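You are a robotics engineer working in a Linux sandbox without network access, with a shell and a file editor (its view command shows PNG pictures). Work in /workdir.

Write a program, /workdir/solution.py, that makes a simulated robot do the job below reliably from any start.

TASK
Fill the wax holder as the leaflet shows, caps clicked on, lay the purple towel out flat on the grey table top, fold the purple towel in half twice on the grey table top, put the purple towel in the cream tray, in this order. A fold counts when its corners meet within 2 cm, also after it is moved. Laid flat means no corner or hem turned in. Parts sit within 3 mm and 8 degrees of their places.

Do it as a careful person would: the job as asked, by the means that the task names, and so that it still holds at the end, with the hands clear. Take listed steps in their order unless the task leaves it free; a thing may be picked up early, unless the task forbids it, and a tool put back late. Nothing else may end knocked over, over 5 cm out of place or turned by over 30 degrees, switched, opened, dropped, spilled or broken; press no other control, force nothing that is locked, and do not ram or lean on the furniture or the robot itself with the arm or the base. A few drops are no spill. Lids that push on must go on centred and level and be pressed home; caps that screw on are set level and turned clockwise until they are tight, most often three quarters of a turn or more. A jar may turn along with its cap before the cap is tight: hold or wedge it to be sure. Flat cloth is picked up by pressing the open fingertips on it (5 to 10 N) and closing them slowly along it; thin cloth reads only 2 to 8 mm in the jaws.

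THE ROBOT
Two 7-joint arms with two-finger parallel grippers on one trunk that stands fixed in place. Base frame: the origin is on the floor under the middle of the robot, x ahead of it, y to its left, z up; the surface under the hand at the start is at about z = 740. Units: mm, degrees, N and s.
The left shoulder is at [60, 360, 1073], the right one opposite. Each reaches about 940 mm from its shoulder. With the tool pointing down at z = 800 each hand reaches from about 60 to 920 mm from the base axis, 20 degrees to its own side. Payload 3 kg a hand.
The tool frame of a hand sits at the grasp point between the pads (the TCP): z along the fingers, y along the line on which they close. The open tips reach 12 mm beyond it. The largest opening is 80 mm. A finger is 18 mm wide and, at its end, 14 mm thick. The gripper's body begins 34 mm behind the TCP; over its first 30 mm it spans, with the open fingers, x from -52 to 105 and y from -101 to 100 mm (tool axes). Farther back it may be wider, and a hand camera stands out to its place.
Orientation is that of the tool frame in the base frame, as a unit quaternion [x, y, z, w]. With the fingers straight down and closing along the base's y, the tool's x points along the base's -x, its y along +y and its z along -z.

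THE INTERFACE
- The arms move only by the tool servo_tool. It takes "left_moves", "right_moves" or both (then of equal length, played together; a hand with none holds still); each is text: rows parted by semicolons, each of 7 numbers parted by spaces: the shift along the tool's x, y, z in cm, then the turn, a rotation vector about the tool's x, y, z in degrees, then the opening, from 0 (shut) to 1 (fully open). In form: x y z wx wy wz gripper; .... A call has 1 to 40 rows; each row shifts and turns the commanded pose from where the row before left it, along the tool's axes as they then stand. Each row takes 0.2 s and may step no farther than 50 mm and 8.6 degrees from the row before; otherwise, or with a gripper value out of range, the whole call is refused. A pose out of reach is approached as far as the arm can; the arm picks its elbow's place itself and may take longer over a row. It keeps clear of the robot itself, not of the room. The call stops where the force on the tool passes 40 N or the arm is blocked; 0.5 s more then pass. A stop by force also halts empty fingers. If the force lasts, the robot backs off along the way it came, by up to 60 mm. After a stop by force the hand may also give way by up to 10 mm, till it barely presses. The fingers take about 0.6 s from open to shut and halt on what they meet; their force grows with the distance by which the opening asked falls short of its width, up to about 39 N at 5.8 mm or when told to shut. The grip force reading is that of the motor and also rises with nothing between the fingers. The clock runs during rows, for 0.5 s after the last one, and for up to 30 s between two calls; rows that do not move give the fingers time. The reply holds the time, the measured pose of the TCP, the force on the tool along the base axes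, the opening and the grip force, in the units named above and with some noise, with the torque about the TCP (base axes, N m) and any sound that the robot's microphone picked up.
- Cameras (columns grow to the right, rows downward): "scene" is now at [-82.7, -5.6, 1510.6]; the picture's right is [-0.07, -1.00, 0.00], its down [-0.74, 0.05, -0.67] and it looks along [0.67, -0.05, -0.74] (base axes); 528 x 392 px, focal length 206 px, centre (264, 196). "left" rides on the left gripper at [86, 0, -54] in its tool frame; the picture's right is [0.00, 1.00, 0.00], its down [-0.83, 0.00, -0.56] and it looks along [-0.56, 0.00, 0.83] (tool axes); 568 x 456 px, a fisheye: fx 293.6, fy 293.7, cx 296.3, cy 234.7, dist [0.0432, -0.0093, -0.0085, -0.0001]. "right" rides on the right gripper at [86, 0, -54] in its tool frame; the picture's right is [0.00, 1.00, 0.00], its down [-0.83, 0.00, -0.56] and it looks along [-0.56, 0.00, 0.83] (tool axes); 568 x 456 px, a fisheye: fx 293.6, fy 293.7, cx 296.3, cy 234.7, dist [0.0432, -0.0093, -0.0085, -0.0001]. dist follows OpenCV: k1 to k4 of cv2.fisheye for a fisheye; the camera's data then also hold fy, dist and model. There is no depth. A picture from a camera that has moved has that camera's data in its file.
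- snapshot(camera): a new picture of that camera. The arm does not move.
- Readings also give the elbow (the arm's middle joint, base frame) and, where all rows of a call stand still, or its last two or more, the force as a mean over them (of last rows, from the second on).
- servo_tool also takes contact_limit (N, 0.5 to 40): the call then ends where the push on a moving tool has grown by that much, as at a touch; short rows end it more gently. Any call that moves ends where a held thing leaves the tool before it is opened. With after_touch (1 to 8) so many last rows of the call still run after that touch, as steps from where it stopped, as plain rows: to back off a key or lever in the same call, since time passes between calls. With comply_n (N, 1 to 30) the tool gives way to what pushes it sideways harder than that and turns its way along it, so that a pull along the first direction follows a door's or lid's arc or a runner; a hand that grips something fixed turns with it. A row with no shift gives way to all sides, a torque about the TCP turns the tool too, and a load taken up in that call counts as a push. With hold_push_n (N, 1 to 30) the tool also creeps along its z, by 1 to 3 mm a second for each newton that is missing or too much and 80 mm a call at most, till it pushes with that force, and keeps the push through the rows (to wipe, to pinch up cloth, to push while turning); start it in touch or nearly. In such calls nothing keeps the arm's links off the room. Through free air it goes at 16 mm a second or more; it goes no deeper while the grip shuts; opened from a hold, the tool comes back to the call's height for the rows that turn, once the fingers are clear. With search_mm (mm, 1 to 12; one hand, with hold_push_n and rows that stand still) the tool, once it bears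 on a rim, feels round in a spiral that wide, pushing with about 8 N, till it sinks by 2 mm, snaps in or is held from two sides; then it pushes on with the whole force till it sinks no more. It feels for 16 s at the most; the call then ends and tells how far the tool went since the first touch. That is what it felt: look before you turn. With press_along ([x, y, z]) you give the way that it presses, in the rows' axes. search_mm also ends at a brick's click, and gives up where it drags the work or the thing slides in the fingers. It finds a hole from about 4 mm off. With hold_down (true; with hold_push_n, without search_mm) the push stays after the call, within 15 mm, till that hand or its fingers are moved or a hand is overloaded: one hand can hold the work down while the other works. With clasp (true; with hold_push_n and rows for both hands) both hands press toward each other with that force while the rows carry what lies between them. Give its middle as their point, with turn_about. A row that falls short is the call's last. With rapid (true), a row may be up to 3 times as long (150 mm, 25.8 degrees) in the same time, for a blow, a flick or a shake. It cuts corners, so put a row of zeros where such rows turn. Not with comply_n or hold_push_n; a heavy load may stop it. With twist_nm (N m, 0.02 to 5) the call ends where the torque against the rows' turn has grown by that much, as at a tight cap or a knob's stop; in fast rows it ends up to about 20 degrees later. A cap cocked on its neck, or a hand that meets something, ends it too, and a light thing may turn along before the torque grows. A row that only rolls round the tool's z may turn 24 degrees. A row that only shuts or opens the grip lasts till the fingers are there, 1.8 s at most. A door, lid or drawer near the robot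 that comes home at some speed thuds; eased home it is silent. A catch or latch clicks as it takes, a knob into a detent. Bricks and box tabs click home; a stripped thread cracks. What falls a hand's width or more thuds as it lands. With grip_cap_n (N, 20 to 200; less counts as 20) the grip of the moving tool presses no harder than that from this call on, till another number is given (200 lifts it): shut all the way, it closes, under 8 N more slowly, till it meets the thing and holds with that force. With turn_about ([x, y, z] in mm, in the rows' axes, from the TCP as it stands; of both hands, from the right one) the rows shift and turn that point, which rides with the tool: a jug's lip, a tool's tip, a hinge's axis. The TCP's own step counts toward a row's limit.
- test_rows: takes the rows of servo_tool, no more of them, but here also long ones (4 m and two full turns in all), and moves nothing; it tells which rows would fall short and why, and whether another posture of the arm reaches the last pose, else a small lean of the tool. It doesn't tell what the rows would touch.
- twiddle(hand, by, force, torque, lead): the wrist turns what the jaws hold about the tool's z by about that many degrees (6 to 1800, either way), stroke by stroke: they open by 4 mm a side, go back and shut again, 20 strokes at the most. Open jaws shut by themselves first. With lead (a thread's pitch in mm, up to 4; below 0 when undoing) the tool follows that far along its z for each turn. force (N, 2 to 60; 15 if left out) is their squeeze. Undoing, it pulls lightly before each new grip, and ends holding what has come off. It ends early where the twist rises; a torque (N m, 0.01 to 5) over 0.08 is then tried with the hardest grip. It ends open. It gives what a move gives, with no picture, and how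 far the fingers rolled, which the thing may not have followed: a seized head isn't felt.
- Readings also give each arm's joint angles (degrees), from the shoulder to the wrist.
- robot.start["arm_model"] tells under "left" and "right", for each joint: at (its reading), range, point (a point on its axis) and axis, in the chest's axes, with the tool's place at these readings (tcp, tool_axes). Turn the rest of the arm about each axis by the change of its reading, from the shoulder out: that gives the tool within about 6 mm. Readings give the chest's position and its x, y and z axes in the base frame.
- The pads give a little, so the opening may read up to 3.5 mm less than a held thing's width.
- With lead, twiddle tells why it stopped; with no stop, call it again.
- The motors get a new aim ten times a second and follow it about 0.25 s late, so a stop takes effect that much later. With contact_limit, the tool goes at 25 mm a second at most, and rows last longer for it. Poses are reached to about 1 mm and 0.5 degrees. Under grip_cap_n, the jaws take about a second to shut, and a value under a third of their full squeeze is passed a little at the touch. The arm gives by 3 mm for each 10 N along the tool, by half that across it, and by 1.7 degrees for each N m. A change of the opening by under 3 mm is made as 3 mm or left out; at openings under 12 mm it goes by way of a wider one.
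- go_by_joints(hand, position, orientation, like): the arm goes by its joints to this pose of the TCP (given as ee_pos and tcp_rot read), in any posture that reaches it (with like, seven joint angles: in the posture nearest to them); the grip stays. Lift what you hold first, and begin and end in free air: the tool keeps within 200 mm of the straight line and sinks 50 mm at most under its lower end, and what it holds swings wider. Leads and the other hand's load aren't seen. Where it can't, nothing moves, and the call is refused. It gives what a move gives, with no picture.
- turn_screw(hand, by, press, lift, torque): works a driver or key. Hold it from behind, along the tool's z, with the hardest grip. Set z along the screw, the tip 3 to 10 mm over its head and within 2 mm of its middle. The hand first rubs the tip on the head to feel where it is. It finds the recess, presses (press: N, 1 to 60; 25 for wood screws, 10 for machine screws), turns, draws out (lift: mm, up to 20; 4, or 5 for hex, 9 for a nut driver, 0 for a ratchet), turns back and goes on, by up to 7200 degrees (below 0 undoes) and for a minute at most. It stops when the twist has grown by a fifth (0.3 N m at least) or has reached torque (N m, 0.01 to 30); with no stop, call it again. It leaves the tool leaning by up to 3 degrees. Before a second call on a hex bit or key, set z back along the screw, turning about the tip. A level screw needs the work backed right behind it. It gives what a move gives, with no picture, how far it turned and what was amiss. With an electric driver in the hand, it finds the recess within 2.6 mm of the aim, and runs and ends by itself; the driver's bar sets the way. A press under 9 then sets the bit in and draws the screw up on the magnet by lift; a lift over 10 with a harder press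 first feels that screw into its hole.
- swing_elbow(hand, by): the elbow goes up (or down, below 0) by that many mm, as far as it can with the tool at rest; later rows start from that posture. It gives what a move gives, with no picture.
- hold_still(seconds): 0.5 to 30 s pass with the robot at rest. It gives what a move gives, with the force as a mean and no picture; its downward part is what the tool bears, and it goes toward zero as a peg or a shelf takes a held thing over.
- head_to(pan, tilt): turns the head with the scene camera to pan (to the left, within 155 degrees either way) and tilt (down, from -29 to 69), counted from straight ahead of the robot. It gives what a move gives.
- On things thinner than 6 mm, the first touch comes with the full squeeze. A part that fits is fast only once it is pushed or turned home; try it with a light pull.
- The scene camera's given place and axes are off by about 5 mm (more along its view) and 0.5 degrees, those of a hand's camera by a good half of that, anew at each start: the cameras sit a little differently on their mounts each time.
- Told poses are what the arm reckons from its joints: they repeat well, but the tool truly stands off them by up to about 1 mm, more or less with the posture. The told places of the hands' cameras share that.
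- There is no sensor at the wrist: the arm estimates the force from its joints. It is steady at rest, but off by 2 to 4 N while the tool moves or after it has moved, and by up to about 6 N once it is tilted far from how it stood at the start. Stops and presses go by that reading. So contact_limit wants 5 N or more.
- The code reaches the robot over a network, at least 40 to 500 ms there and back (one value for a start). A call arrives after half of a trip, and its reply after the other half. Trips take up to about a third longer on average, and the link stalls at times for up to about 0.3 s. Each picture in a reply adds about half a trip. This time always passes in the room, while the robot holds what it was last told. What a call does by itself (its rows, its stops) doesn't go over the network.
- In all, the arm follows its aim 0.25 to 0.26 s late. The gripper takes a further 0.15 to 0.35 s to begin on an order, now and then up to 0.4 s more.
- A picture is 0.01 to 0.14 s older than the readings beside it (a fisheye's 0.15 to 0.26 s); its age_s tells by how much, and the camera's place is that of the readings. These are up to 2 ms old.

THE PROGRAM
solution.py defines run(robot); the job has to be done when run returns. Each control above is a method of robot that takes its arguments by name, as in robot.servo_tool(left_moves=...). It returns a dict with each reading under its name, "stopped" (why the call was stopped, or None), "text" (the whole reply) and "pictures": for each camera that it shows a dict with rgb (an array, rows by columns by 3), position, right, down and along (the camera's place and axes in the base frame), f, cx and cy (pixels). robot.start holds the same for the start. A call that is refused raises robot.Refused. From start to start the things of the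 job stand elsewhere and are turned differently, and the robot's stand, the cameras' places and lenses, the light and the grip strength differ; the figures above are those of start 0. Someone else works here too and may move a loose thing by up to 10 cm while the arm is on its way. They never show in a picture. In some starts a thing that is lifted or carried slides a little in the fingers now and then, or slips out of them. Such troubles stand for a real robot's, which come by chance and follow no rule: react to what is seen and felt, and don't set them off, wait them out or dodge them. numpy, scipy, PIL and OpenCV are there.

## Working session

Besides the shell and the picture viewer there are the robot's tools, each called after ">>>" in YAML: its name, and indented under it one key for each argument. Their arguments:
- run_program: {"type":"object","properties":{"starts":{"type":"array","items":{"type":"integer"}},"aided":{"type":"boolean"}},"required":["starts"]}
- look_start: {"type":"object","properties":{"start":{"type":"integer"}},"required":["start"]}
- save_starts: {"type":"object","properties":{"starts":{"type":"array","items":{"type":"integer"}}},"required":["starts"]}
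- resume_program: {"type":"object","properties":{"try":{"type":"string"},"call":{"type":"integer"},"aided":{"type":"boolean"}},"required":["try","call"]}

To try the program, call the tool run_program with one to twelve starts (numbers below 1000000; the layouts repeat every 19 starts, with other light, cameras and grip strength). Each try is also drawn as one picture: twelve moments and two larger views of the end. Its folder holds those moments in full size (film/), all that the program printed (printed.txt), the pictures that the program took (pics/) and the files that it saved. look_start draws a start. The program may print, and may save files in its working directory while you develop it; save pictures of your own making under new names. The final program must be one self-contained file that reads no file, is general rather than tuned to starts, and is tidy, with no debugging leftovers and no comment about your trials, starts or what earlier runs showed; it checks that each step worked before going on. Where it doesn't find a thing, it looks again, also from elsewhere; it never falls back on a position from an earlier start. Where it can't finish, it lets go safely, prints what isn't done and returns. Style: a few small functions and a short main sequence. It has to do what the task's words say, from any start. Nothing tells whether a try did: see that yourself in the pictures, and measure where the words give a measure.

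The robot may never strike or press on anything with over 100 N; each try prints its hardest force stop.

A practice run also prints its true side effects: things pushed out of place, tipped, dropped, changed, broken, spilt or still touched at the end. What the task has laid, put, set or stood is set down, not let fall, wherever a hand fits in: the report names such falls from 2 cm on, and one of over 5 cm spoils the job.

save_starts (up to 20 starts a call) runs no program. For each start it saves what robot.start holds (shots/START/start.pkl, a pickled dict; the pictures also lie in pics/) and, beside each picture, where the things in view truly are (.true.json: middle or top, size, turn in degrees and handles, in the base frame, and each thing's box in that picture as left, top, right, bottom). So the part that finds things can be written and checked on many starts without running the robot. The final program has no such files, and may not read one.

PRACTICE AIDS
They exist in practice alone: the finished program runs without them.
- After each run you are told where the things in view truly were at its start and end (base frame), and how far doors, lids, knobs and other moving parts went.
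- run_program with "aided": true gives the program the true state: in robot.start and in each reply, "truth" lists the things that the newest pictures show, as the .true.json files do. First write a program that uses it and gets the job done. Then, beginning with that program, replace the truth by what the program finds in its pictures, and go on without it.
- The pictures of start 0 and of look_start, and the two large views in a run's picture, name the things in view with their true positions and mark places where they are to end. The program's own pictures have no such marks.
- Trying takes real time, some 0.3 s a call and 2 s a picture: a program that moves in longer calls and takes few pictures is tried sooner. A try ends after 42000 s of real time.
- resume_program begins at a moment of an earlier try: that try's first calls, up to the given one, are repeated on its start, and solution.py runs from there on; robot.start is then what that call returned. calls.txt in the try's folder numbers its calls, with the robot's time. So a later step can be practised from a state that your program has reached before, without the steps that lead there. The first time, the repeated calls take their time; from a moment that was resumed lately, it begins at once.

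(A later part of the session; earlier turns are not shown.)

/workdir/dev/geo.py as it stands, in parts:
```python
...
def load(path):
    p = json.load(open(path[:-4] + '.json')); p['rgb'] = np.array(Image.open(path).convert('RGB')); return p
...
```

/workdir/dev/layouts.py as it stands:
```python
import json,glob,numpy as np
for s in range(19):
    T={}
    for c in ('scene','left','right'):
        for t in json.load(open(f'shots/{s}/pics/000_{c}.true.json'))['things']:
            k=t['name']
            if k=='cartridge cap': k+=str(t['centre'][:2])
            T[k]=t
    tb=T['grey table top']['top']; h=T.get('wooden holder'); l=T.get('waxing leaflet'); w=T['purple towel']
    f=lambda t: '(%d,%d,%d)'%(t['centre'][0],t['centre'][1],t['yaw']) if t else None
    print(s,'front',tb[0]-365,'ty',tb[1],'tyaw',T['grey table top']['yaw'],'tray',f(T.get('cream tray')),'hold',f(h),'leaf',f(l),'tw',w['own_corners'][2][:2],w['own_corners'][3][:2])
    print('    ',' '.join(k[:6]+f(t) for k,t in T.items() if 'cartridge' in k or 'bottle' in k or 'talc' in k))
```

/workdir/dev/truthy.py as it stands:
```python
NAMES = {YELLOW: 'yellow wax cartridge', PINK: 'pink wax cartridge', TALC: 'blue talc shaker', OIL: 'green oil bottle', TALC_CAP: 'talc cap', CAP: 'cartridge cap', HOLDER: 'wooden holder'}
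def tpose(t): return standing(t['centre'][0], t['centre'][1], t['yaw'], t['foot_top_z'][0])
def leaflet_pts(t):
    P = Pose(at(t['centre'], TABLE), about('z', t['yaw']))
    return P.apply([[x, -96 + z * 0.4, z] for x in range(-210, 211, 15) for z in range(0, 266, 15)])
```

```bash
cd /workdir && cat dev/base.py dev/cl.py dev/e13.py dev/e14.py dev/e15.py dev/e16.py dev/sheet.py; python3 dev/layouts.py
```

```text
import time
VERB = True
import numpy as np, cv2
from scipy.spatial.transform import Rotation as Rot

def down(yaw=0.0, pitch=0.0, roll=0.0):
    """Tool orientation: fingers down, yaw about base z, pitch>0 points the fingers forward."""
    return (Rot.from_euler('z', yaw, degrees=True) * Rot.from_euler('y', -pitch, degrees=True)
            * Rot.from_euler('x', roll, degrees=True) * Rot.from_quat([0, 1, 0, 0]))

class Bot:
    def __init__(s, robot):
        s.r = robot; s.last = robot.start
        s.grip = {h: min(1, robot.start[h + '_grip_width'] / 80) for h in ('left', 'right')}
    def pose(s, h):
        return np.array(s.last[h + '_ee_pos'], float), Rot.from_quat(s.last[h + '_tcp_rot'])
    def path(s, h, way, step=45, turn=8):
        p, R = s.pose(h); out = []; g = s.grip[h]
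        for w in way:
            q = p if w[0] is None else np.array(w[0], float); S = R if w[1] is None else w[1]
            g = w[2] if len(w) > 2 and w[2] is not None else g
            rv = (R.inv() * S).as_rotvec()
            n = int(max(1, np.ceil(np.linalg.norm(q - p) / step), np.ceil(np.degrees(np.linalg.norm(rv)) / turn), w[3] if len(w) > 3 else 1))
            for i in range(1, n + 1):
                out.append((p + (q - p) * i / n, R * Rot.from_rotvec(rv * i / n), g))
            p, R = q, S
        return out
    def text(s, h, path):
        p, R = s.pose(h); rows = []
        for q, S, g in path:
            d = R.inv().apply(q - p) / 10; w = (R.inv() * S).as_rotvec(degrees=True)
            rows.append(' '.join('%.4f' % v for v in (*d, *w, g))); p, R = q, S
        return '; '.join(rows)
    def go(s, left=None, right=None, step=45, turn=8, **kw):
        paths = {h: s.path(h, w, step, turn) for h, w in (('left', left), ('right', right)) if w}
        n = max(map(len, paths.values()))
        for h in paths: paths[h] += [paths[h][-1]] * (n - len(paths[h]))
        for i in range(0, n, 40):
            t = time.time()
            s.last = s.r.servo_tool(**{h + '_moves': s.text(h, p[i:i + 40]) for h, p in paths.items()}, **kw)
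            for h, p in paths.items():
                s.grip[h] = p[min(i + 39, n - 1)][2]
                if VERB: print("go", h, 'n', n, 'aim', np.round(p[min(i + 39, n - 1)][0], 1), 'at', s.last[h + '_ee_pos'], 'F', s.last[h + '_contact_force'], 'w', s.last[h + '_grip_width'], s.last[h + '_gripper_force'], 't', s.last['time'], 'real %.1f' % (time.time() - t), s.last['stopped'], list(s.last.get('pictures', {})))
            if s.last['stopped']: break
        return s.last
    def snap(s, cam):
        t = time.time()
        r = s.r.snapshot(camera=cam)
        s.shot = r

        return r['pictures'][cam]
def thing(reply, name):
    return [t for t in reply['truth'] if t['name'] == name]
def towel(b, cam='scene'):
    b.snap(cam)
    t = thing(b.shot, 'purple towel')
    if t:
        t = t[0]
        if VERB: print('TOWEL', t['own_corners'], t['lies_open'], t['top_z'], 'outline', t['corners'])
        return np.array(t['own_corners'])
def start_no():
    import os
    return int(os.getcwd().split('start')[-1].split('_')[0])
def unit(v):
    v = np.asarray(v, float); return v / np.linalg.norm(v)
def still(b, hands, g0, g1, n, **kw):
    rows = '; '.join('0 0 0 0 0 0 %.3f' % g for g in np.linspace(g0, g1, n + 1)[1:])
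    t = time.time()
    b.last = b.r.servo_tool(**{h + '_moves': rows for h in hands}, **kw)
    for h in hands:
        b.grip[h] = g1
        if VERB: print("still", h, b.last[h + '_ee_pos'], 'F', b.last[h + '_contact_force'], 'w', b.last[h + '_grip_width'], b.last[h + '_gripper_force'], 't', b.last['time'], 'real %.1f' % (time.time() - t), b.last['stopped'])
    extra(b.last)
def extra(r):
    known = ('time', 'left_', 'right_', 'chest', 'head pan', 'left joints', 'right joints', 'stops so far')
    e = [l for l in r['text'].split('\n') if not l.startswith(known)]
    if e: print('   >>', e)
def shut(b, hands, g0, n=3):
    still(b, hands, g0, g0, 3, hold_push_n=7)
    for k in range(3):
        still(b, hands, g0, 0, n, hold_push_n=7)
        if not b.last['stopped']: break
        g0, n = 0, 1
def turn(yaw=0, pitch=0):
    return down(0, pitch) * down().inv() * down(yaw)
def outline(b):
    return np.array(thing(b.shot, 'purple towel')[0]['corners'])
def side(h, pitch, lean):
    return turn(-90 if h == 'left' else 90, pitch) * Rot.from_euler('y', -lean, degrees=True)
def sort4(o):
    o = o[np.argsort(o[:, 0])]; n = o[:2][np.argsort(o[:2, 1])]; f = o[2:][np.argsort(o[2:, 1])]
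    return np.array([f[0], f[1], n[1], n[0]])
def shove(b, y_mid, x_near, z=762):
    towel(b, 'right')
    FR, FL, NL, NR = o = sort4(outline(b)); m = o.mean(0)
    u = unit(((FL + FR) - (NL + NR)) * [1, 1, 0]); v = unit(((FL + NL) - (FR + NR)) * [1, 1, 0])
    ang = (np.degrees(np.arctan2(u[1], u[0])) + np.degrees(np.arctan2(v[1], v[0])) - 90) / 2
    half = ((FL + FR) - (NL + NR)) @ u / 4
    b.go(right=[([m[0], m[1], 850], down(ang), 1), ([m[0], m[1], z + 20], down(ang)), ([m[0], m[1], z], down(ang), None, 3)])
    still(b, ['right'], 1, 1, 3, hold_push_n=4)
    z = b.pose('right')[0][2]
    e = down(-np.sign(ang) * min(6, abs(ang)))
    b.go(right=[([x_near + half, y_mid, z], e, 1, 3)], step=8, turn=6, hold_push_n=4)
    b.go(right=[([x_near + half, y_mid, 850], e), ([560, -50, 950], down(0, -20), 1)])
VERB = False
def run_no():
    import os
    return int(os.getcwd().split('/')[-1].split('_')[0])
def rep(b, tag, cam='left'):
    c = towel(b, cam); l = b.last
    if c is None: c = towel(b, 'scene')
    print(tag, 'L', np.round(l['left_ee_pos']).astype(int), l['left_grip_width'], 'R', np.round(l['right_ee_pos']).astype(int), l['right_grip_width'], 'STOP' if l['stopped'] else '', 'own', str(c.astype(int).tolist()).replace(' ', ''), 'outl', str(sort4(outline(b))[:, :2].astype(int).tolist()).replace(' ', ''), 'spread %.0f' % max(np.linalg.norm((p - q)[:2]) for p in c for q in c))
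    return c
def scoop(b, aims, w, tau, push=8, z0=752):
    z = z0 + (w / 2 + 14) * np.sin(np.radians(tau))
    b.go(**{h: [([p[0], p[1], 840], R, w / 80), ([p[0], p[1], 790], R), ([p[0], p[1], z + 4], R, None, 4)] for h, (p, R) in aims.items()})
    still(b, list(aims), w / 80, w / 80, 4, hold_push_n=push)
    for k in range(3):
        still(b, list(aims), w / 80, 0, 1, hold_push_n=push)
        if not b.last['stopped']: break
def both(b, pts, L=0, **kw):
    b.go(left=[([p[0], p[2], p[4]], side('left', p[5], L), p[6]) for p in pts], right=[([p[1], p[3], p[4]], side('right', p[5], L), p[6]) for p in pts], **kw)
def fold(b, ay, T, D, W, drag, short, dy, rise, zend, endp, push=8, L=0, z0=752):
    towel(b, 'right')
    FR, FL, NL, NR = sort4(outline(b))
    u = unit((NL - NR) * [1, 1, 0])
    pl = NL + [D, 0, 0] - ay * u; pr = NR + [D, 0, 0] + ay * u
    b.go(left=[([pl[0], pl[1] + 60, 900], side('left', T, L))], right=[([pr[0], pr[1] - 60, 900], side('right', T, L))])
    scoop(b, {'left': (pl, side('left', T, L)), 'right': (pr, side('right', T, L))}, W, T, push, z0)
    rep(b, 'scooped'); b.snap('right')
    yl, yr = pl[1], pr[1]; x0 = pl[0] - drag
    both(b, [(pl[0], pr[0], yl, yr, 776, T, 0), (x0, x0, yl, yr, 776, T, 0)], L, step=15)
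    c = rep(b, 'dragged'); b.snap('right')
    FR, FL, NL, NR = sort4(outline(b))
    Xl, Xr = FL[0] - short[0], FR[0] - short[1]
    pts = []
    for a in np.linspace(0, 1, 9)[1:]:
        pts.append((x0 + (Xl - x0) * a, x0 + (Xr - x0) * a, yl + a * (FL[1] - ay - yl + dy), yr + a * (FR[1] + ay - yr + dy), 776 + (zend - 776) * a + rise * np.sin(np.pi * a), T + (endp - T) * a, 0))
    both(b, pts, L, step=16); rep(b, 'over'); b.snap('right')
    still(b, ['left', 'right'], 0, 0.5, 1)
    p = pts[-1]
    both(b, [(p[0] + 20, p[1] + 20, p[2], p[3], 850, endp, .5)], L, step=15)
    rep(b, 'end')
    b.go(left=[([470, 220, 950], down(-50, 10), 1)], right=[([590, -50, 920], down(0, -20), 1)])
    rep(b, 'view', 'right')
def spin(b, to, by=97):
    towel(b, 'right')
    FR, FL, NL, NR = o = sort4(outline(b)); m = o.mean(0)
    v = unit(((FL + NL) - (FR + NR)) * [1, 1, 0])
    yaw = np.degrees(np.arctan2(v[1], v[0])) - 90
    b.go(left=[([450, 280, 950], down(-50, 10))], right=[([m[0], m[1], 850], down(yaw), 1), ([m[0], m[1], 785], down(yaw)), ([m[0], m[1], 762], down(yaw), None, 3)])
    still(b, ['right'], 1, 1, 3, hold_push_n=4)
    z = b.pose('right')[0][2]
    b.go(right=[([*to, z], down(by))], turn=6, hold_push_n=4)
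    b.go(right=[([*to, 850], down(by)), ([560, -50, 950], down(0, -20), 1)])
    rep(b, 'spun', 'right')
def carry(b, tray, T=6, D=20, W=56, off=0):
    rep(b, 'before', 'right')
    FR, FL, NL, NR = sort4(outline(b))
    p = (NL + NR) / 2 + [D, off, 0]
    R = side('right', T, 0)
    b.go(left=[([450, 280, 950], down(-50, 10))], right=[([p[0], p[1], 900], R)])
    scoop(b, {'right': (p, R)}, W, T, 8, 757)
    rep(b, 'scooped')
    b.go(right=[([p[0] + 40, p[1], 830], R), ([p[0] + 100, p[1], 950], R)], step=20)
    rep(b, 'hanging')
    R = down(0)
    x, y = tray
    b.go(right=[([x, y - 55, 950], R)], step=25, turn=6)
    rep(b, 'over')
    b.go(right=[([x, y - 55, 900], R), ([x, y - 25, 850], R), ([x, y + 15, 800], R), ([x, y + 45, 775], R)], step=15)
    rep(b, 'down'); b.snap('right')
    still(b, ['right'], 0, 0.5, 1)
    b.go(right=[([x, y + 50, 850], R), ([x, y, 930], down(0, -20), 1)], step=20)
    rep(b, 'end', 'right')
def carry_corner(b, tray, inset=28):
    c = rep(b, 'before', 'right')
    m = c.mean(0)
    p = m + inset * unit([-1, -1, 0])
    R = down(45)
    b.go(left=[([450, 280, 950], down(-50, 10))], right=[([p[0], p[1], 900], R)])
    scoop(b, {'right': (p, R)}, 80, 0, 6, 752)
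    rep(b, 'scooped'); b.snap('right')
    d = unit([-148, -204, 0]); p[2] = 0
    b.go(right=[(p + 5 * d + [0, 0, 800], R), (p + 50 * d + [0, 0, 900], R), (p + 130 * d + [0, 0, 1020], R)], step=20)
    rep(b, 'hanging'); b.snap('scene')
    R = down(-45); d = unit([-204, 148, 0])
    e = np.array([tray[0] + 82, tray[1] - 54, 0])
    b.go(right=[(e + 175 * d + [0, 0, 1020], R)], step=25, turn=6)
    rep(b, 'over'); b.snap('scene')
    b.go(right=[(e + 175 * d + [0, 0, 980], R), (e + 110 * d + [0, 0, 910], R), (e + 40 * d + [0, 0, 830], R), (e + [0, 0, 768], R)], step=15)
    rep(b, 'down'); b.snap('right')
    still(b, ['right'], 0, 0.8, 1)
    b.go(right=[(e + [0, 0, 850], R), ([*tray, 930], down(0, -20), 1)], step=20)
    rep(b, 'end', 'right')
def carry_edge(b, tray, T=8, D=16, W=64, along=45):
    c = rep(b, 'before', 'right')
    m = c.mean(0)
    p = m + [-along, -D, 0]
    R = down(0) * Rot.from_euler('x', T, degrees=True)
    assert R.apply([0, 0, 1])[1] < 0
    b.go(left=[([450, 280, 950], down(-50, 10))], right=[([p[0], p[1], 900], R)])
    scoop(b, {'right': (p, R)}, W, T, 10, 753)
    rep(b, 'scooped'); b.snap('right')
    d = unit([0, -1, 0]); p[2] = 0
    b.go(right=[(p + 5 * d + [0, 0, 800], R), (p + 50 * d + [0, 0, 900], R), (p + 110 * d + [0, 0, 990], R)], step=20)
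    rep(b, 'hanging'); b.snap('scene')
    R = down(90); d = unit([1, 0, 0])
    e = np.array([tray[0] - 75, tray[1] + 74 - along, 0])
    b.go(right=[(e + 140 * d + [0, 0, 990], R)], step=25, turn=6)
    rep(b, 'over'); b.snap('scene')
    b.go(right=[(e + 140 * d + [0, 0, 940], R), (e + 90 * d + [0, 0, 890], R), (e + 35 * d + [0, 0, 825], R), (e + [0, 0, 775], R)], step=15)
    rep(b, 'down'); b.snap('right')
    still(b, ['right'], 0, 0.6, 1)
    b.go(right=[(e + [-10, 0, 850], R), ([*tray, 930], down(0, -20), 1)], step=20)
    rep(b, 'end', 'right')
def run(robot):
    b = Bot(robot)
    b.go(left=[([470, 220, 950], down(-50, 10), 1)], right=[([590, -50, 1000], down(0, -20), 1)])
    fold(b, 36, 0, 14, 48, 120, (35, 35), -13, 110, 770, 0, 7, z0=754)
    spin(b, (580, -50), 101)
    fold(b, 28, 6, 18, 52, 40, (34, 34), 0, 85, 788, -15)
def run(robot):
    b = Bot(robot)
    (carry_corner if run_no() % 2 else carry_edge)(b, (565, -385))
def run(robot):
    b = Bot(robot)
    # right camera looks along +y at the left hand
    R = Rot.from_euler('x', 56, degrees=True) * down(-90)
    R = Rot.from_euler('x', 56, degrees=True) * down(90)
    print(R.apply([-0.56, 0, 0.83]))
    b.go(left=[([560, 120, 1000], down(0), 1)], right=[([560, -90, 1080], R)])
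    b.snap('right')
    b.go(left=[([560, 120, 1000], down(-90), 1)]); b.snap('right')
    b.go(left=[([560, 120, 1000], down(-90), .6)]); still(b, ['left'], .6, .6, 3); b.snap('right')
    b.go(left=[([560, 120, 1000], down(-90), .3)]); still(b, ['left'], .3, .3, 3); b.snap('right')
    b.go(left=[([560, 120, 1000], down(-180), 1)]); b.snap('right')
    b.go(left=[([560, 300, 1000], down(0), 1)], right=[([600, -250, 1040], down(0))])
    b.go(left=[([700, 300, 900], down(0, 15), 1)]); b.snap('left')
    b.go(left=[([690, 165, 880], down(0, 15), 1)]); b.snap('left')
    b.go(left=[([690, 300, 950], down(0, 0), 1)]); b.snap('left')
def run(robot):
    rig = Rig(Spy(robot)); L = 'left'
    r = robot.test_rows(left_moves=rig.rows(L, [Way(np.array([920., 232, 757]), facing(0, 0), 80)])); print(r)
    r = robot.test_rows(left_moves=rig.rows(L, rig.path(L, [Way(np.array([920., 232, 857]), facing(-180, -35), 80), Way(np.array([920., 232, 757]))], 200, 45))); print(r)
    r = robot.test_rows(left_moves=rig.rows(L, rig.path(L, [Way(np.array([302., 458, 900]), facing(0, 0), 80), Way(np.array([302., 458, 820]))], 200, 45))); print(r)
    def T(n, i=0): return TRUTH[n][i]
    def look(p):
        rig.move({L: [Way(at(p, 960), facing(0, -20), 80)]}); rig.robot.snapshot(camera=L)
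    look((600, 300))
    H = T('wooden holder'); RH = about('z', H['yaw']); h0 = at(H['centre'], 0)
    def job(t, zg, w, goal, gyaw, tilt, seat, cap=False, off=(0, 0)):
        p = at(t['centre'], TABLE + zg)
        yaw = wrap(t['yaw'] + 45, 180) - 45 if gyaw is not None else 0
        R = facing(yaw, tilt)
        rig.move({L: [Way(at(rig.pos(L), 960)), Way(at(p, 960), R, w + 20), Way(p + 50 * UP)]})
        rig.robot.snapshot(camera=L)
        rig.move({L: [Way(p, R)]}, contact_limit=8)
        rig.stay([L], 0, grip_cap_n=30)
        rig.robot.snapshot(camera=L)
        g = h0 + RH.apply([*goal, 0]) + [*off, 0]
        S = facing(-90 if gyaw is not None else 0, tilt)
        rig.move({L: [Way(at(p, 890 + zg), R), Way(at(g, 890 + zg), S), Way(at(g, seat + zg + 35), S)]})
        rig.robot.snapshot(camera=L)
        rig.move({L: [Way(at(g, seat + zg - 3), S)]}, contact_limit=6)
        say(rig, t['name'], 'stopped at', r1(rig.pos(L) - at(g, seat + zg)))
        rig.stay([L], 0, rows=3, hold_push_n=25 if cap else 10, search_mm=5, press_along=list(S.inv().apply(-UP)))
        say(rig, t['name'], 'pushed to', r1(rig.pos(L) - at(g, seat + zg)), r1(rig.force(L)))
        rig.robot.snapshot(camera=L)
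        rig.stay([L], w + 10)
        rig.move({L: [Way(at(rig.pos(L), 960))]})
        rig.robot.snapshot(camera=L)
        say(rig, [(x['centre'], x['yaw'], x['tilt'], x['foot_top_z']) for x in TRUTH[t['name']]], T('wooden holder')['centre'])
    caps = list(TRUTH['cartridge cap'])
    job(T('yellow wax cartridge'), 93, 23, (-36, 32), 0, 0, 746)
    job(T('pink wax cartridge'), 93, 23, (36, 32), 0, 0, 746, off=(2.5, 2))
    job(T('blue talc shaker'), 66, 44, (36, -26), None, 15, 746)
    job(T('green oil bottle'), 88, 20, (-36, -26), None, 10, 746, off=(-2.5, 2))
    job(T('talc cap'), 16, 44, (36, -26), None, 10, 746 + 66, True)
    job(caps[0], 18, 23, (-36, 32), 0, 0, 846, True)
    job(caps[1], 18, 23, (36, 32), 0, 0, 846, True, off=(1.5, -2))
    look((500, 300))
import sys, glob, numpy as np, cv2
from PIL import Image
# usage: sheet.py out cols scale rot files...
out, cols, sc, rot = sys.argv[1], int(sys.argv[2]), float(sys.argv[3]), int(sys.argv[4])
ims=[]
for f in sys.argv[5:]:
    im=np.array(Image.open(f).convert('RGB'))
    if rot and 'scene' not in f: im=im[::-1,::-1].copy()
    im=cv2.resize(im,None,fx=sc,fy=sc,interpolation=cv2.INTER_CUBIC if sc>1 else cv2.INTER_AREA)
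    cv2.putText(im,'/'.join(f.split('/')[-3:]).replace('/pics',''),(5,15),0,0.45,(255,255,0),1)
    ims.append(im)
H=max(i.shape[0] for i in ims); W=max(i.shape[1] for i in ims)
rows=-(-len(ims)//cols)
S=np.zeros((H*rows,W*cols,3),np.uint8)
for k,im in enumerate(ims): S[k//cols*H:k//cols*H+im.shape[0],k%cols*W:k%cols*W+im.shape[1]]=im
Image.fromarray(S).save(out)
0 front 395.0 ty -50.0 tyaw -90.0 tray (565,-385,-90) hold (481,319,-90) leaf (933,91,-82) tw [653.0, 21.0] [438.0, -98.0]
     yellow(759,122,152) pink w(592,348,-95) green (751,357,-103) blue t(667,192,85) cartri(614,282,-4) cartri(600,142,-19) talc c(625,460,-159)
1 front 495.0 ty 0.0 tyaw -90.0 tray (665,-335,-90) hold (591,407,95) leaf None tw [817.0, 75.0] [561.0, 55.0]
     yellow(832,237,-114) pink w(695,198,-141) green (686,539,-173) blue t(603,151,142) cartri(750,394,105) cartri(776,322,-27) talc c(920,232,107)
2 front 195.0 ty -50.0 tyaw -90.0 tray None hold (316,310,-102) leaf (789,75,-94) tw [477.0, 33.0] [260.0, -73.0]
     yellow(580,12,-19) pink w(520,346,45) green (302,458,22) blue t(502,137,127) cartri(447,420,-33) cartri(296,116,-75) talc c(617,130,-87)
3 front 445.0 ty 0.0 tyaw -90.0 tray (615,-335,-90) hold (683,332,180) leaf None tw [741.0, 82.0] [500.0, 17.0]
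     yellow(648,213,64) pink w(575,416,74) green (639,540,-2) blue t(744,202,-41) cartri(826,215,-140) cartri(563,169,-81) talc c(824,387,146)
4 front 445.0 ty -100.0 tyaw -90.0 tray (615,-435,-90) hold (592,266,142) leaf None tw [703.0, 32.0] [521.0, -140.0]
     yellow(572,105,-87) pink w(636,99,-173) green (639,435,152) blue t(881,86,-55) cartri(744,124,27) cartri(737,258,-62) talc c(808,297,152)
5 front 345.0 ty -150.0 tyaw -90.0 tray (515,-485,-90) hold (491,291,-64) leaf (907,-22,-90) tw [636.0, -62.0] [418.0, -161.0]
     yellow(608,157,-6) pink w(742,61,-97) green (549,69,17) blue t(415,141,-137) cartri(674,78,-85) cartri(629,361,85) talc c(809,328,-159)
6 front 295.0 ty 50.0 tyaw -90.0 tray (465,-285,-90) hold (366,387,-90) leaf (859,170,-88) tw [585.0, 123.0] [338.0, 65.0]
     yellow(550,378,96) pink w(376,239,179) green (644,166,165) blue t(367,534,45) cartri(543,235,-35) cartri(698,281,116) talc c(543,552,67)
7 front 495.0 ty -50.0 tyaw -90.0 tray (665,-385,-90) hold (638,472,-167) leaf None tw [847.0, 23.0] [601.0, -16.0]
     yellow(511,270,-77) pink w(659,192,-125) green (852,309,-42) blue t(593,312,118) cartri(702,127,-168) cartri(799,241,-105) talc c(775,166,130)
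8 front 495.0 ty -50.0 tyaw -90.0 tray (665,-385,-90) hold (625,269,163) leaf None tw [747.0, 62.0] [556.0, -68.0]
     yellow(762,199,17) pink w(770,124,64) green (787,475,-71) blue t(633,405,47) cartri(747,306,80) cartri(918,273,3) talc c(586,77,122)
9 front 445.0 ty 0.0 tyaw -90.0 tray (615,-335,-90) hold (532,317,-85) leaf None tw [689.0, 87.0] [513.0, -77.0]
     yellow(759,289,142) pink w(768,413,97) green (670,381,-42) blue t(837,435,13) cartri(742,218,90) cartri(592,473,45) talc c(677,279,131)
10 front 395.0 ty -100.0 tyaw -90.0 tray (565,-435,-90) hold (466,228,-91) leaf None tw [730.0, 3.0] [501.0, -79.0]
     yellow(664,169,115) pink w(787,-27,60) green (708,306,12) blue t(788,180,107) cartri(775,341,7) cartri(634,371,-155) talc c(796,106,49)
11 front 445.0 ty 50.0 tyaw -90.0 tray (615,-285,-90) hold (577,380,74) leaf None tw [686.0, 141.0] [466.0, 31.0]
     yellow(858,294,-14) pink w(631,234,77) green (624,553,77) blue t(530,542,-76) cartri(865,204,161) cartri(693,381,106) talc c(780,394,-166)
12 front 295.0 ty -50.0 tyaw -90.0 tray (465,-385,-90) hold (448,165,-1) leaf (808,13,-91) tw [603.0, 44.0] [366.0, -45.0]
     yellow(567,313,-175) pink w(760,365,-33) green (639,441,-133) blue t(692,276,-173) cartri(809,297,166) cartri(625,125,-76) talc c(446,298,98)
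13 front 395.0 ty -100.0 tyaw -90.0 tray (565,-435,-90) hold (492,270,-67) leaf None tw [696.0, -17.0] [454.0, -90.0]
     yellow(788,397,38) pink w(626,200,-89) green (683,386,30) blue t(759,37,-96) cartri(618,69,160) cartri(684,127,-116) talc c(700,275,158)
14 front 445.0 ty 0.0 tyaw -90.0 tray (615,-335,-90) hold (586,277,114) leaf None tw [796.0, 65.0] [555.0, -4.0]
     yellow(762,263,-47) pink w(824,202,-55) green (738,435,-162) blue t(825,86,164) cartri(727,370,-108) cartri(829,363,154) talc c(831,450,-161)
15 front 295.0 ty 0.0 tyaw -90.0 tray (465,-335,-90) hold (488,534,6) leaf None tw [652.0, 86.0] [416.0, -2.0]
     yellow(601,156,95) pink w(708,178,-56) green (731,299,-90) blue t(507,294,-31) cartri(448,148,111) cartri(724,395,7) talc c(371,171,47)
16 front 395.0 ty -100.0 tyaw -90.0 tray (565,-435,-90) hold (491,331,-71) leaf None tw [697.0, -21.0] [467.0, -140.0]
     yellow(765,-27,-46) pink w(678,119,151) green (637,177,-101) blue t(662,259,113) cartri(716,429,-41) cartri(477,-1,-114) talc c(708,345,-82)
17 front 295.0 ty 50.0 tyaw -90.0 tray (465,-285,-90) hold (390,395,-79) leaf None tw [543.0, 165.0] [302.0, 89.0]
     yellow(565,429,37) pink w(734,272,18) green (482,533,157) blue t(638,353,-110) cartri(445,213,32) cartri(586,519,112) talc c(606,244,23)
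18 front 445.0 ty 0.0 tyaw -90.0 tray None hold (529,262,-86) leaf None tw [758.0, 114.0] [535.0, 13.0]
     yellow(725,295,51) pink w(637,276,171) green (719,203,-92) blue t(617,386,29) cartri(560,499,79) cartri(807,380,153) talc c(819,246,23)
```

View /workdir/start0/pics/000_scene.png

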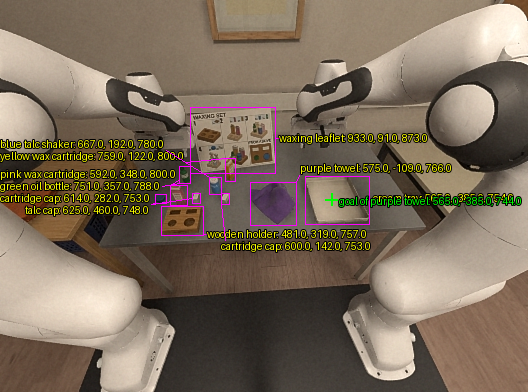

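```bash
cd /workdir && ls runs/028_start0 runs/028_start0/pics | head -80; cat shots/0/pics/000_scene.true.json | head -c 5000
```

```text
runs/028_start0:
calls.txt
film
film.png
log.txt
pics
printed.txt
solution.py

runs/028_start0/pics:
000_left.json
000_left.png
000_right.json
000_right.png
000_scene.json
000_scene.png
005_left.json
005_left.png
007_left.json
007_left.png
011_left.json
011_left.png
014_left.json
014_left.png
018_left.json
018_left.png
021_left.json
021_left.png
024_left.json
024_left.png
027_left.json
027_left.png
030_left.json
030_left.png
034_left.json
034_left.png
037_left.json
037_left.png
040_left.json
040_left.png
043_left.json
043_left.png
046_left.json
046_left.png
050_left.json
050_left.png
054_left.json
054_left.png
056_left.json
056_left.png
060_left.json
060_left.png
063_left.json
063_left.png
067_left.json
067_left.png
070_left.json
070_left.png
073_left.json
073_left.png
076_left.json
076_left.png
079_left.json
079_left.png
083_left.json
083_left.png
086_left.json
086_left.png
088_left.json
088_left.png
092_left.json
092_left.png
094_left.json
094_left.png
098_left.json
098_left.png
101_left.json
101_left.png
103_left.json
103_left.png
{"time_s": 0.0, "things": [{"name": "wooden holder", "centre": [481.0, 319.0, 757.0], "size": [148.0, 124.0, 34.0], "yaw": -90.0, "tilt": 0, "foot_top_z": [740.0, 774.0], "box": [161, 206, 203, 235]}, {"name": "yellow wax cartridge", "centre": [759.0, 122.0, 800.0], "size": [44.0, 23.0, 120.0], "yaw": 152.0, "tilt": 0, "foot_top_z": [740.0, 860.0], "box": [225, 158, 235, 181]}, {"name": "pink wax cartridge", "centre": [592.0, 348.0, 800.0], "size": [44.0, 23.0, 120.0], "yaw": -95.0, "tilt": 0, "foot_top_z": [740.0, 860.0], "box": [170, 185, 187, 205]}, {"name": "green oil bottle", "centre": [751.0, 357.0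, 788.0], "size": [34.0, 34.0, 96.0], "yaw": -103.0, "tilt": 0, "foot_top_z": [740.0, 836.0], "box": [179, 166, 190, 183]}, {"name": "blue talc shaker", "centre": [667.0, 192.0, 780.0], "size": [44.0, 44.0, 81.0], "yaw": 85.0, "tilt": 0, "foot_top_z": [740.0, 821.0], "box": [209, 177, 221, 194]}, {"name": "cartridge cap", "centre": [614.0, 282.0, 753.0], "size": [44.0, 23.0, 26.0], "yaw": -4.0, "tilt": 0, "foot_top_z": [740.0, 766.0], "box": [192, 193, 200, 203]}, {"name": "cartridge cap", "centre": [600.0, 142.0, 753.0], "size": [44.0, 23.0, 26.0], "yaw": -19.0, "tilt": 0, "foot_top_z": [740.0, 766.0], "box": [221, 193, 229, 204]}, {"name": "talc cap", "centre": [625.0, 460.0, 748.0], "size": [44.0, 44.0, 17.0], "yaw": -159.0, "tilt": 0, "foot_top_z": [740.0, 757.0], "box": [155, 194, 166, 203]}, {"name": "purple towel", "centre": [575.0, -109.0, 766.0], "corners": [[671.0, -133.0, 756.0], [653.0, 21.0, 756.0], [438.0, -98.0, 744.0], [531.0, -189.0, 771.0]], "top_z": 827.0, "own_corners": [[517.0, -181.0, 743.0], [609.0, -105.0, 742.0], [653.0, 21.0, 756.0], [438.0, -98.0, 744.0]], "lies_open": 0.27, "box": [250, 182, 296, 225]}, {"name": "grey table top", "top": [760.0, -50.0, 740.0], "size": [1380.0, 730.0], "yaw": -90.0}, {"name": "cream tray inside", "top": [565.0, -385.0, 744.0], "size": [229.0, 269.0], "yaw": -90.0}, {"name": "cream tray", "centre": [565.0, -385.0, 754.0], "size": [235.0, 275.0, 28.0], "yaw": -90.0, "tilt": 0, "foot_top_z": [740.0, 768.0], "box": [305, 176, 369, 224]}, {"name": "waxing leaflet", "centre": [933.0, 91.0, 873.0], "size": [420.0, 193.0, 265.0], "yaw": -82.0, "tilt": 0, "foot_top_z": [740.0, 1005.0], "box": [190, 107, 275, 173]}]}
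```

```bash
cd /workdir && python3 dev/sheet.py dev/a.png 3 1.0 1 runs/028_start0/pics/{005,007,011,014,018,021,040,046,103}_left.png; cat runs/028_start0/log.txt | cut -c1-260 | sed -n 30,75p
```

```text
25 snapshot {'camera': 'left'} tNone 
26 servo_tool {} | l n1 [517.7,280.4,838.6] F[-0.8,0.4,-0.9] w32.9/0.0 j[-1,12,10,144,-4,23,-78] t53.3 []
27 servo_tool {} | l n4 [516.9,280.8,959.8] F[-1.0,-0.5,0.5] w32.9/0.0 j[-1,-5,11,143,2,42,-82] t54.7 []
28 snapshot {'camera': 'left'} tNone 
   # [([517.0, 281.0, 806.0], -90.0, 0, [746.0, 866.0])] [485.0, 317.0, 757.0]
29 servo_tool {} | l n18 [667.7,191.4,855.6] F[-1.3,-0.5,0.0] w63.9/0.0 j[12,28,3,120,-16,19,29] t59.0 []
30 snapshot {'camera': 'left'} tNone 
31 servo_tool {'contact_limit': 8} | l n2 [666.3,192.1,806.2] F[-0.5,-0.5,0.4] w63.9/0.0 j[13,34,1,118,-18,14,31] t61.6 []
32 servo_tool {'grip_cap_n': 30} | l n1 [666.4,192.3,806.1] F[-0.1,-0.7,0.2] w43.4/26.3 j[13,34,1,118,-18,14,31] t63.2 []
33 snapshot {'camera': 'left'} tNone 
34 servo_tool {} | l n13 [662.0,193.9,954.8] F[-0.5,0.5,-0.3] w29.4/0.0 j[10,16,6,121,-11,29,25] t64.8 ['stopped in row 5 (left hand): the held thing left the tool; the commanded pose is now the measured one']
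35 snapshot {'camera': 'left'} tNone 
36 servo_tool {'contact_limit': 6} | l n7 [525.8,252.2,859.1] F[-1.0,-0.9,0.2] w0.0/30.0 j[11,10,-1,150,-23,6,33] t73.0 ["stopped in row 5 (left hand): the force on the tool changed by as much as was asked; the commanded pose now lies on the row's line, as far
   # blue talc shaker stopped at [70.8,-30.8,47.1]
37 servo_tool {'hold_push_n': 10, 'search_mm': 5, 'press_along': [np.float64(0.25881904510252074), np.float64(0.0), np.float64(0.9659258262890682)]} | l n3 [527.5,251.8,835.2] F[0.1,0.0,0.8] w0.0/30.7 j[13,14,-3,148,-25,5,33] t76.5 ['the left tool went since t
   # blue talc shaker pushed to [72.5,-31.2,23.2] [0.1,0.0,0.8]
38 snapshot {'camera': 'left'} tNone 
39 servo_tool {} | l n1 [528.0,252.3,835.2] F[0.3,0.4,0.3] w53.9/0.0 j[13,14,-3,148,-26,5,33] t78.1 []
40 servo_tool {} | l n4 [527.2,252.5,960.1] F[-0.3,0.0,-0.6] w53.9/0.1 j[8,-6,5,149,-8,25,18] t79.5 []
41 snapshot {'camera': 'left'} tNone 
   # [([698.0, 139.0, 762.0], 30.0, 90, [731.0, 793.0])] [481.0, 319.0, 757.0]
42 servo_tool {} | l n11 [752.1,356.6,879.2] F[-0.2,-1.3,0.4] w40.0/0.1 j[0,34,0,102,-1,33,0] t82.3 []
43 snapshot {'camera': 'left'} tNone 
44 servo_tool {'contact_limit': 8} | l n2 [750.5,357.0,827.0] F[-0.3,0.0,1.1] w40.0/0.0 j[0,39,0,102,-1,28,1] t85.1 []
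45 servo_tool {'grip_cap_n': 30} | l n1 [750.4,356.8,827.9] F[-0.7,0.2,1.0] w22.0/27.1 j[0,39,0,102,-1,28,1] t86.7 []
46 snapshot {'camera': 'left'} tNone 
47 servo_tool {} | l n15 [452.1,358.0,869.0] F[-1.1,-1.1,-0.4] w22.0/26.3 j[0,-3,1,164,0,9,0] t90.3 []
48 snapshot {'camera': 'left'} tNone 
49 servo_tool {'contact_limit': 6} | l n1 [453.2,357.7,861.1] F[-0.6,-0.6,0.9] w22.0/26.1 j[0,-1,1,164,0,8,0] t91.8 ["stopped in row 1 (left hand): the force on the tool changed by as much as was asked; the commanded pose now lies on the row's line, as far alo
   # green oil bottle stopped at [0.7,0.7,27.1]
50 servo_tool {'hold_push_n': 10, 'search_mm': 5, 'press_along': [np.float64(0.17364817766693033), np.float64(0.0), np.float64(0.9848077530122081)]} | l n3 [449.9,359.2,863.5] F[-1.6,-6.1,10.1] w20.1/28.6 j[1,-2,0,164,5,8,-5] t109.0 ['the left tool went since 
   # green oil bottle pushed to [-2.6,2.2,29.5] [-1.6,-6.1,10.1]
51 snapshot {'camera': 'left'} tNone 
52 servo_tool {} | l n1 [449.9,359.2,863.5] F[-0.4,0.0,0.4] w30.1/0.0 j[1,-2,0,164,5,8,-6] t111.1 []
53 servo_tool {} | l n3 [449.0,360.8,955.9] F[0.2,0.1,-0.7] w30.1/0.1 j[0,-21,0,163,1,28,-2] t112.3 []
54 snapshot {'camera': 'left'} tNone 
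   # [([471.0, 345.0, 808.0], -108.0, 32, [757.0, 859.0])] [479.0, 317.0, 757.0]
55 servo_tool {} | l n11 [625.1,461.7,807.1] F[-1.2,0.2,0.4] w64.2/0.1 j[-7,28,-2,128,10,14,-18] t115.2 []
56 snapshot {'camera': 'left'} tNone 
57 servo_tool {'contact_limit': 8} | l n2 [624.9,459.8,755.8] F[-0.8,-0.7,0.1] w64.2/0.1 j[-9,36,0,126,11,9,-20] t118.0 []
58 servo_tool {'grip_cap_n': 30} | l n1 [624.9,460.3,756.0] F[-0.2,-0.4,-0.1] w43.4/26.5 j[-9,36,0,126,11,9,-20] t119.6 []
59 snapshot {'camera': 'left'} tNone 
60 servo_tool {} | l n13 [455.3,281.8,861.6] F[-0.8,-0.3,-0.3] w43.4/26.4 j[5,0,4,162,-11,9,21] t122.9 []
61 snapshot {'camera': 'left'} tNone 
62 servo_tool {'contact_limit': 6} | l n1 [455.6,283.8,824.9] F[0.1,-0.7,0.2] w43.4/26.2 j[8,8,-2,160,-24,2,30] t125.0 []
   # talc cap stopped at [0.6,0.8,-3.1]
```

View /workdir/dev/a.png

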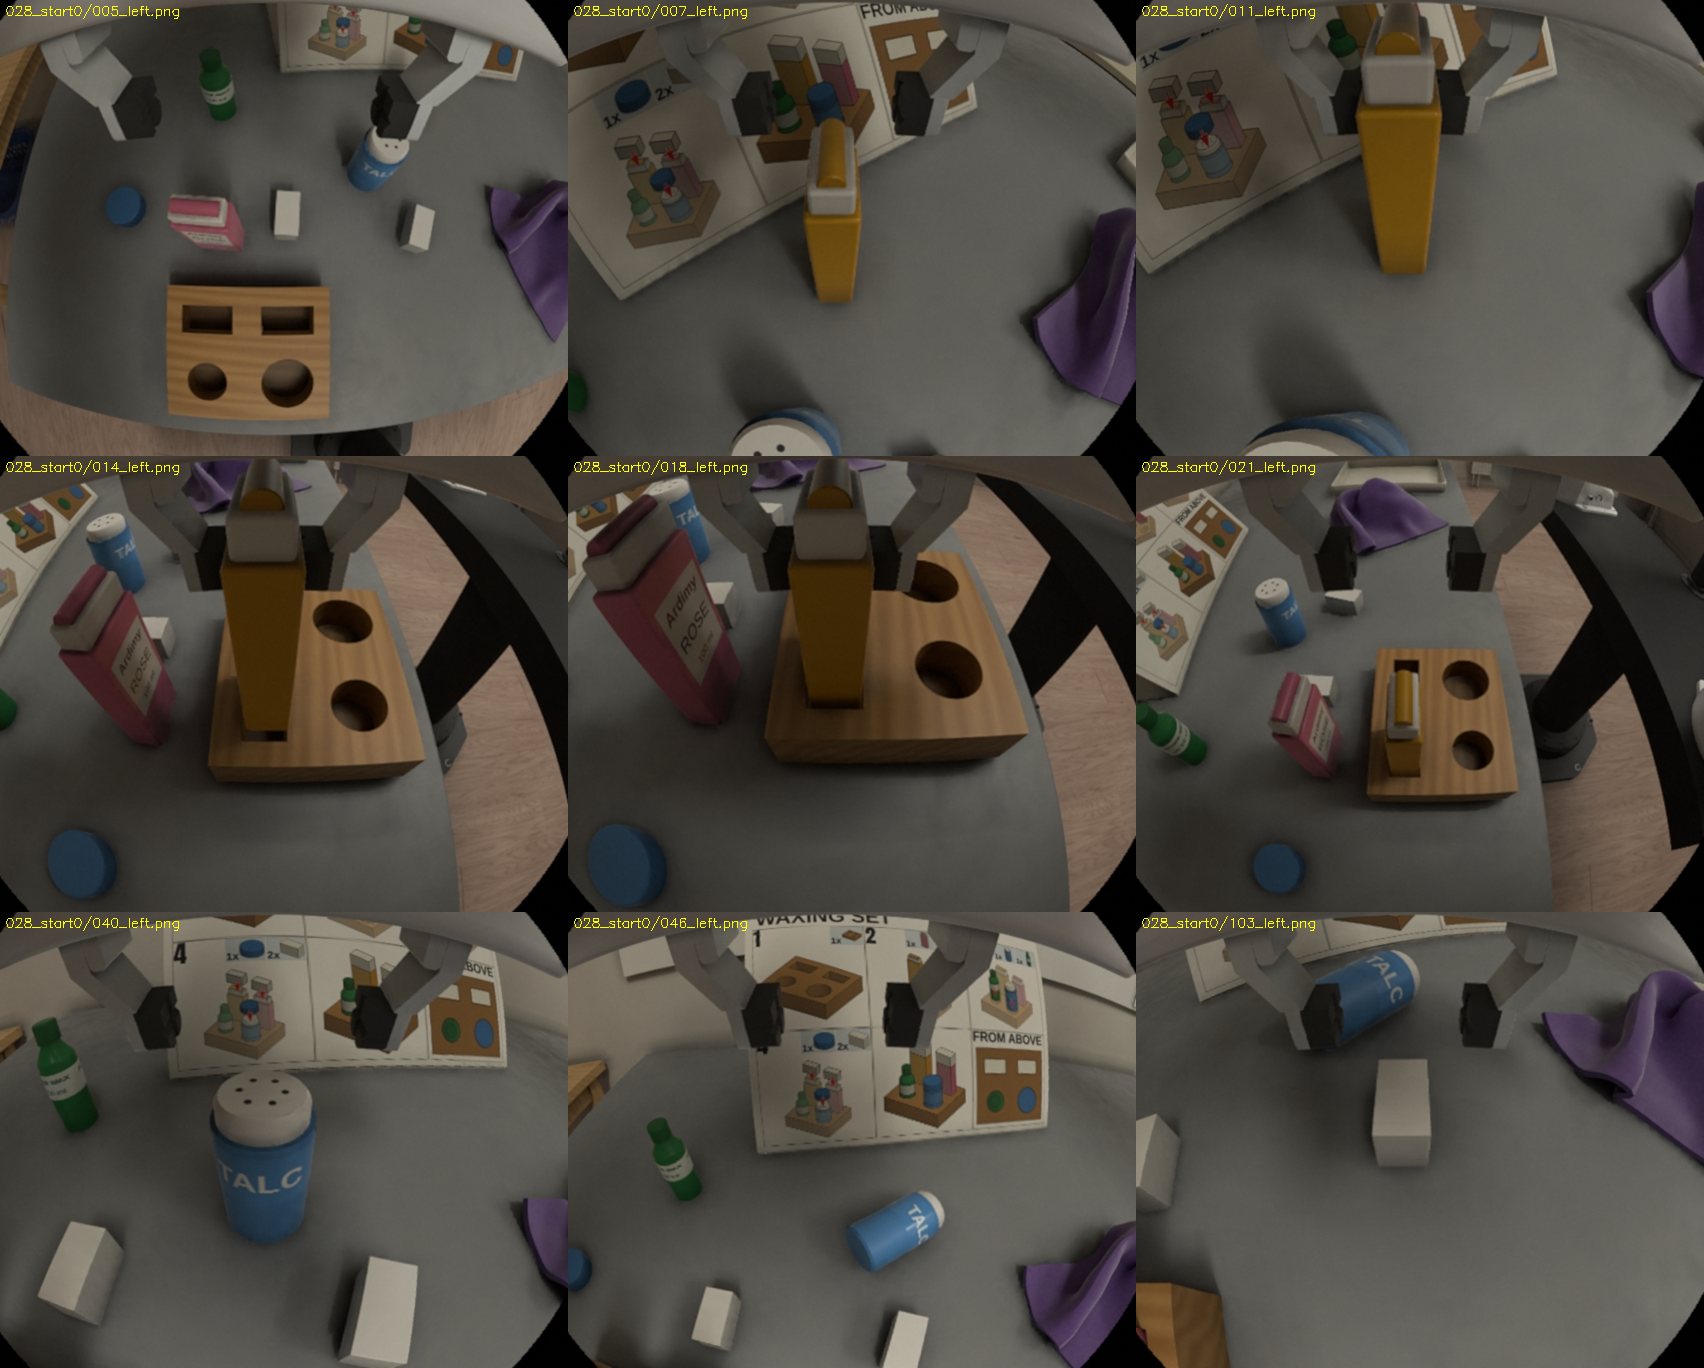

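```bash
cd /workdir && python3 -c "
import pickle
s=pickle.load(open('shots/0/start.pkl','rb'))
print(s.keys())
import pprint; pprint.pprint(s['arm_model']['left'],width=200)
"; cat src/a_core.py src/b_things.py src/d_plan.py dev/hook.py dev/truthy.py dev/m5.py > /tmp/t.py && python3 /tmp/t.py
```

```text
dict_keys(['stopped', 'text', 'time', 'left_ee_pos', 'left_tcp_rot', 'left_contact_force', 'left_ft_torque', 'left_grip_width', 'left_gripper_force', 'left_joint angles', 'left_elbow', 'right_ee_pos', 'right_tcp_rot', 'right_contact_force', 'right_ft_torque', 'right_grip_width', 'right_gripper_force', 'right_joint angles', 'right_elbow', 'chest position', 'chest axes', 'head pan, tilt', 'pictures', 'arm_model'])
{'at': [5.06, 3.5, -0.17, 122.6, 0.02, 53.87, 4.88],
 'axis': [[0.0, 0.0, -1.0], [0.0882, 0.9961, 0.0], [-0.0609, 0.0054, -0.9981], [0.0852, 0.9964, 0.0002], [-0.805, 0.0687, 0.5893], [0.085, 0.9964, -0.0002], [-0.0005, 0.0002, 1.0]],
 'point': [[60.0, 360.0, 0.0], [60.0, 360.0, 0.0], [79.2, 358.3, 315.4], [161.3, 351.3, 310.4], [518.8, 320.7, 150.7], [518.8, 320.7, 150.7], [606.6, 313.2, 43.8]],
 'range': [[-164.0, 164.0], [-99.0, 99.0], [-164.0, 164.0], [6.0, 174.0], [-164.0, 164.0], [-33.0, 179.0], [-209.0, 119.0]],
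 'slides': [False, False, False, False, False, False, False],
 'tcp': [606.6, 313.2, -56.2],
 'tool_axes': [[-1.0, -0.0001, -0.0005], [-0.0001, 1.0, -0.0002], [0.0005, -0.0002, -1.0]]}
0 yel c10 t0 y-28/-90 | pin c38 t0 y-95/-90 | tal c30 t-20 y-95/0 | oil c14 t0 y-43/-30 | tal c21 t-10 y6/30 | car c8 t0 y-19/-90 | car c15 t0 y-184/-90 1.0s
1 yel c17 t0 y-114/-85 | pin c9 t0 y-141/-85 | tal c35 t-20 y-68/-160 | oil c21 t10 y-8/5 | tal NONE | car c11 t0 y-27/-85 | car c20 t0 y-75/-85 0.7s
2 yel c39 t-10 y-19/-102 | pin c45 t20 y-135/-102 | tal c85 t50 y-68/-162 | oil c88 t-50 y-83/-57 | tal NONE | car c49 t10 y-75/78 | car c54 t30 y-33/-102 0.7s
3 yel c3 t0 y-116/-0 | pin c9 t0 y-106/0 | tal c33 t-20 y64/-90 | oil c14 t0 y-32/-90 | tal c32 t0 y-139/-60 | car c7 t0 y-81/-0 | car c38 t10 y-140/0 0.8s
4 yel NONE | pin c30 t0 y7/-38 | tal c61 t40 y-190/52 | oil c15 t0 y-58/-128 | tal c23 t-10 y-103/-98 | car c17 t0 y-62/-38 | car c8 t0 y-153/-38 0.6s
5 yel c2 t0 y-6/-64 | pin c18 t0 y-97/-64 | tal c30 t-20 y-77/26 | oil c14 t0 y-73/-4 | tal c21 t-10 y-54/56 | car c19 t0 y-95/-64 | car c5 t0 y-85/-64 0.9s
6 yel c8 t0 y-84/-90 | pin c25 t10 y-1/-90 | tal c83 t50 y45/-150 | oil c75 t-50 y-75/-45 | tal NONE | car NONE | car c17 t0 y-35/-90 0.8s
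7 yel c3 t0 y-77/13 | pin c9 t0 y-125/13 | tal c31 t-20 y43/-77 | oil c17 t-10 y-27/-107 | tal c26 t0 y-110/-47 | car c8 t0 y-105/13 | car c8 t0 y12/13 0.8s
8 yel c31 t0 y17/-17 | pin c9 t0 y-116/-17 | tal c30 t-20 y-73/-107 | oil c15 t0 y-41/-107 | tal c20 t-10 y-58/-77 | car c71 t30 y-177/-17 | car NONE 0.8s
9 yel c3 t0 y-38/-85 | pin c18 t0 y-83/-85 | tal c29 t-20 y-32/5 | oil c16 t0 y-132/-25 | tal c26 t-10 y-169/35 | car c10 t0 y-135/-85 | car c6 t0 y-90/-85 0.7s
10 yel c1 t0 y-65/-91 | pin NONE | tal c30 t-20 y-88/-1 | oil c14 t0 y-48/-31 | tal c21 t-10 y-56/29 | car c8 t0 y-155/-91 | car c7 t0 y7/-91 0.7s
11 yel c13 t-10 y-14/-106 | pin c9 t0 y-103/-106 | tal c38 t-20 y-31/-166 | oil c21 t10 y2/-16 | tal c26 t-10 y-136/-166 | car NONE | car c38 t-20 y-19/-106 0.8s
12 yel c3 t0 y5/-1 | pin c9 t0 y-33/-181 | tal c45 t30 y-173/-91 | oil c20 t10 y-43/-91 | tal c46 t10 y-97/-61 | car c27 t0 y-76/-1 | car NONE 0.9s
13 yel c2 t0 y38/-67 | pin c12 t0 y-89/-67 | tal c30 t-20 y-96/23 | oil c14 t0 y-45/-7 | tal c21 t-10 y-37/53 | car c7 t0 y-116/-67 | car c6 t0 y-20/-67 0.7s
14 yel c3 t0 y-47/-66 | pin c12 t-10 y-55/-66 | tal c30 t-20 y-46/-156 | oil c16 t0 y-42/-156 | tal c24 t-10 y-41/-126 | car c17 t0 y-26/-66 | car c9 t0 y-108/-66 0.6s
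15 yel c16 t0 y-85/6 | pin c12 t0 y-56/6 | tal c32 t-20 y-46/96 | oil c15 t0 y-45/66 | tal c28 t0 y-43/96 | car c7 t0 y7/6 | car c6 t0 y-69/6 0.8s
16 yel c17 t-10 y-46/-71 | pin c13 t0 y-29/-71 | tal c31 t-20 y-142/19 | oil c15 t0 y-86/-11 | tal c23 t-10 y38/49 | car c7 t0 y-114/-71 | car c5 t0 y-41/-71 0.8s
17 yel c3 t0 y37/-79 | pin c13 t0 y18/-79 | tal c69 t50 y-50/-139 | oil c40 t0 y7/-19 | tal c46 t0 y-52/11 | car c7 t0 y-68/-79 | car c11 t0 y-148/-79 0.8s
18 yel c13 t0 y-129/-86 | pin c20 t10 y-9/-86 | tal c31 t-20 y-91/4 | oil c14 t0 y-62/-26 | tal c21 t-10 y-52/34 | car c7 t0 y-27/-86 | car c7 t0 y-101/-86 0.8s
```

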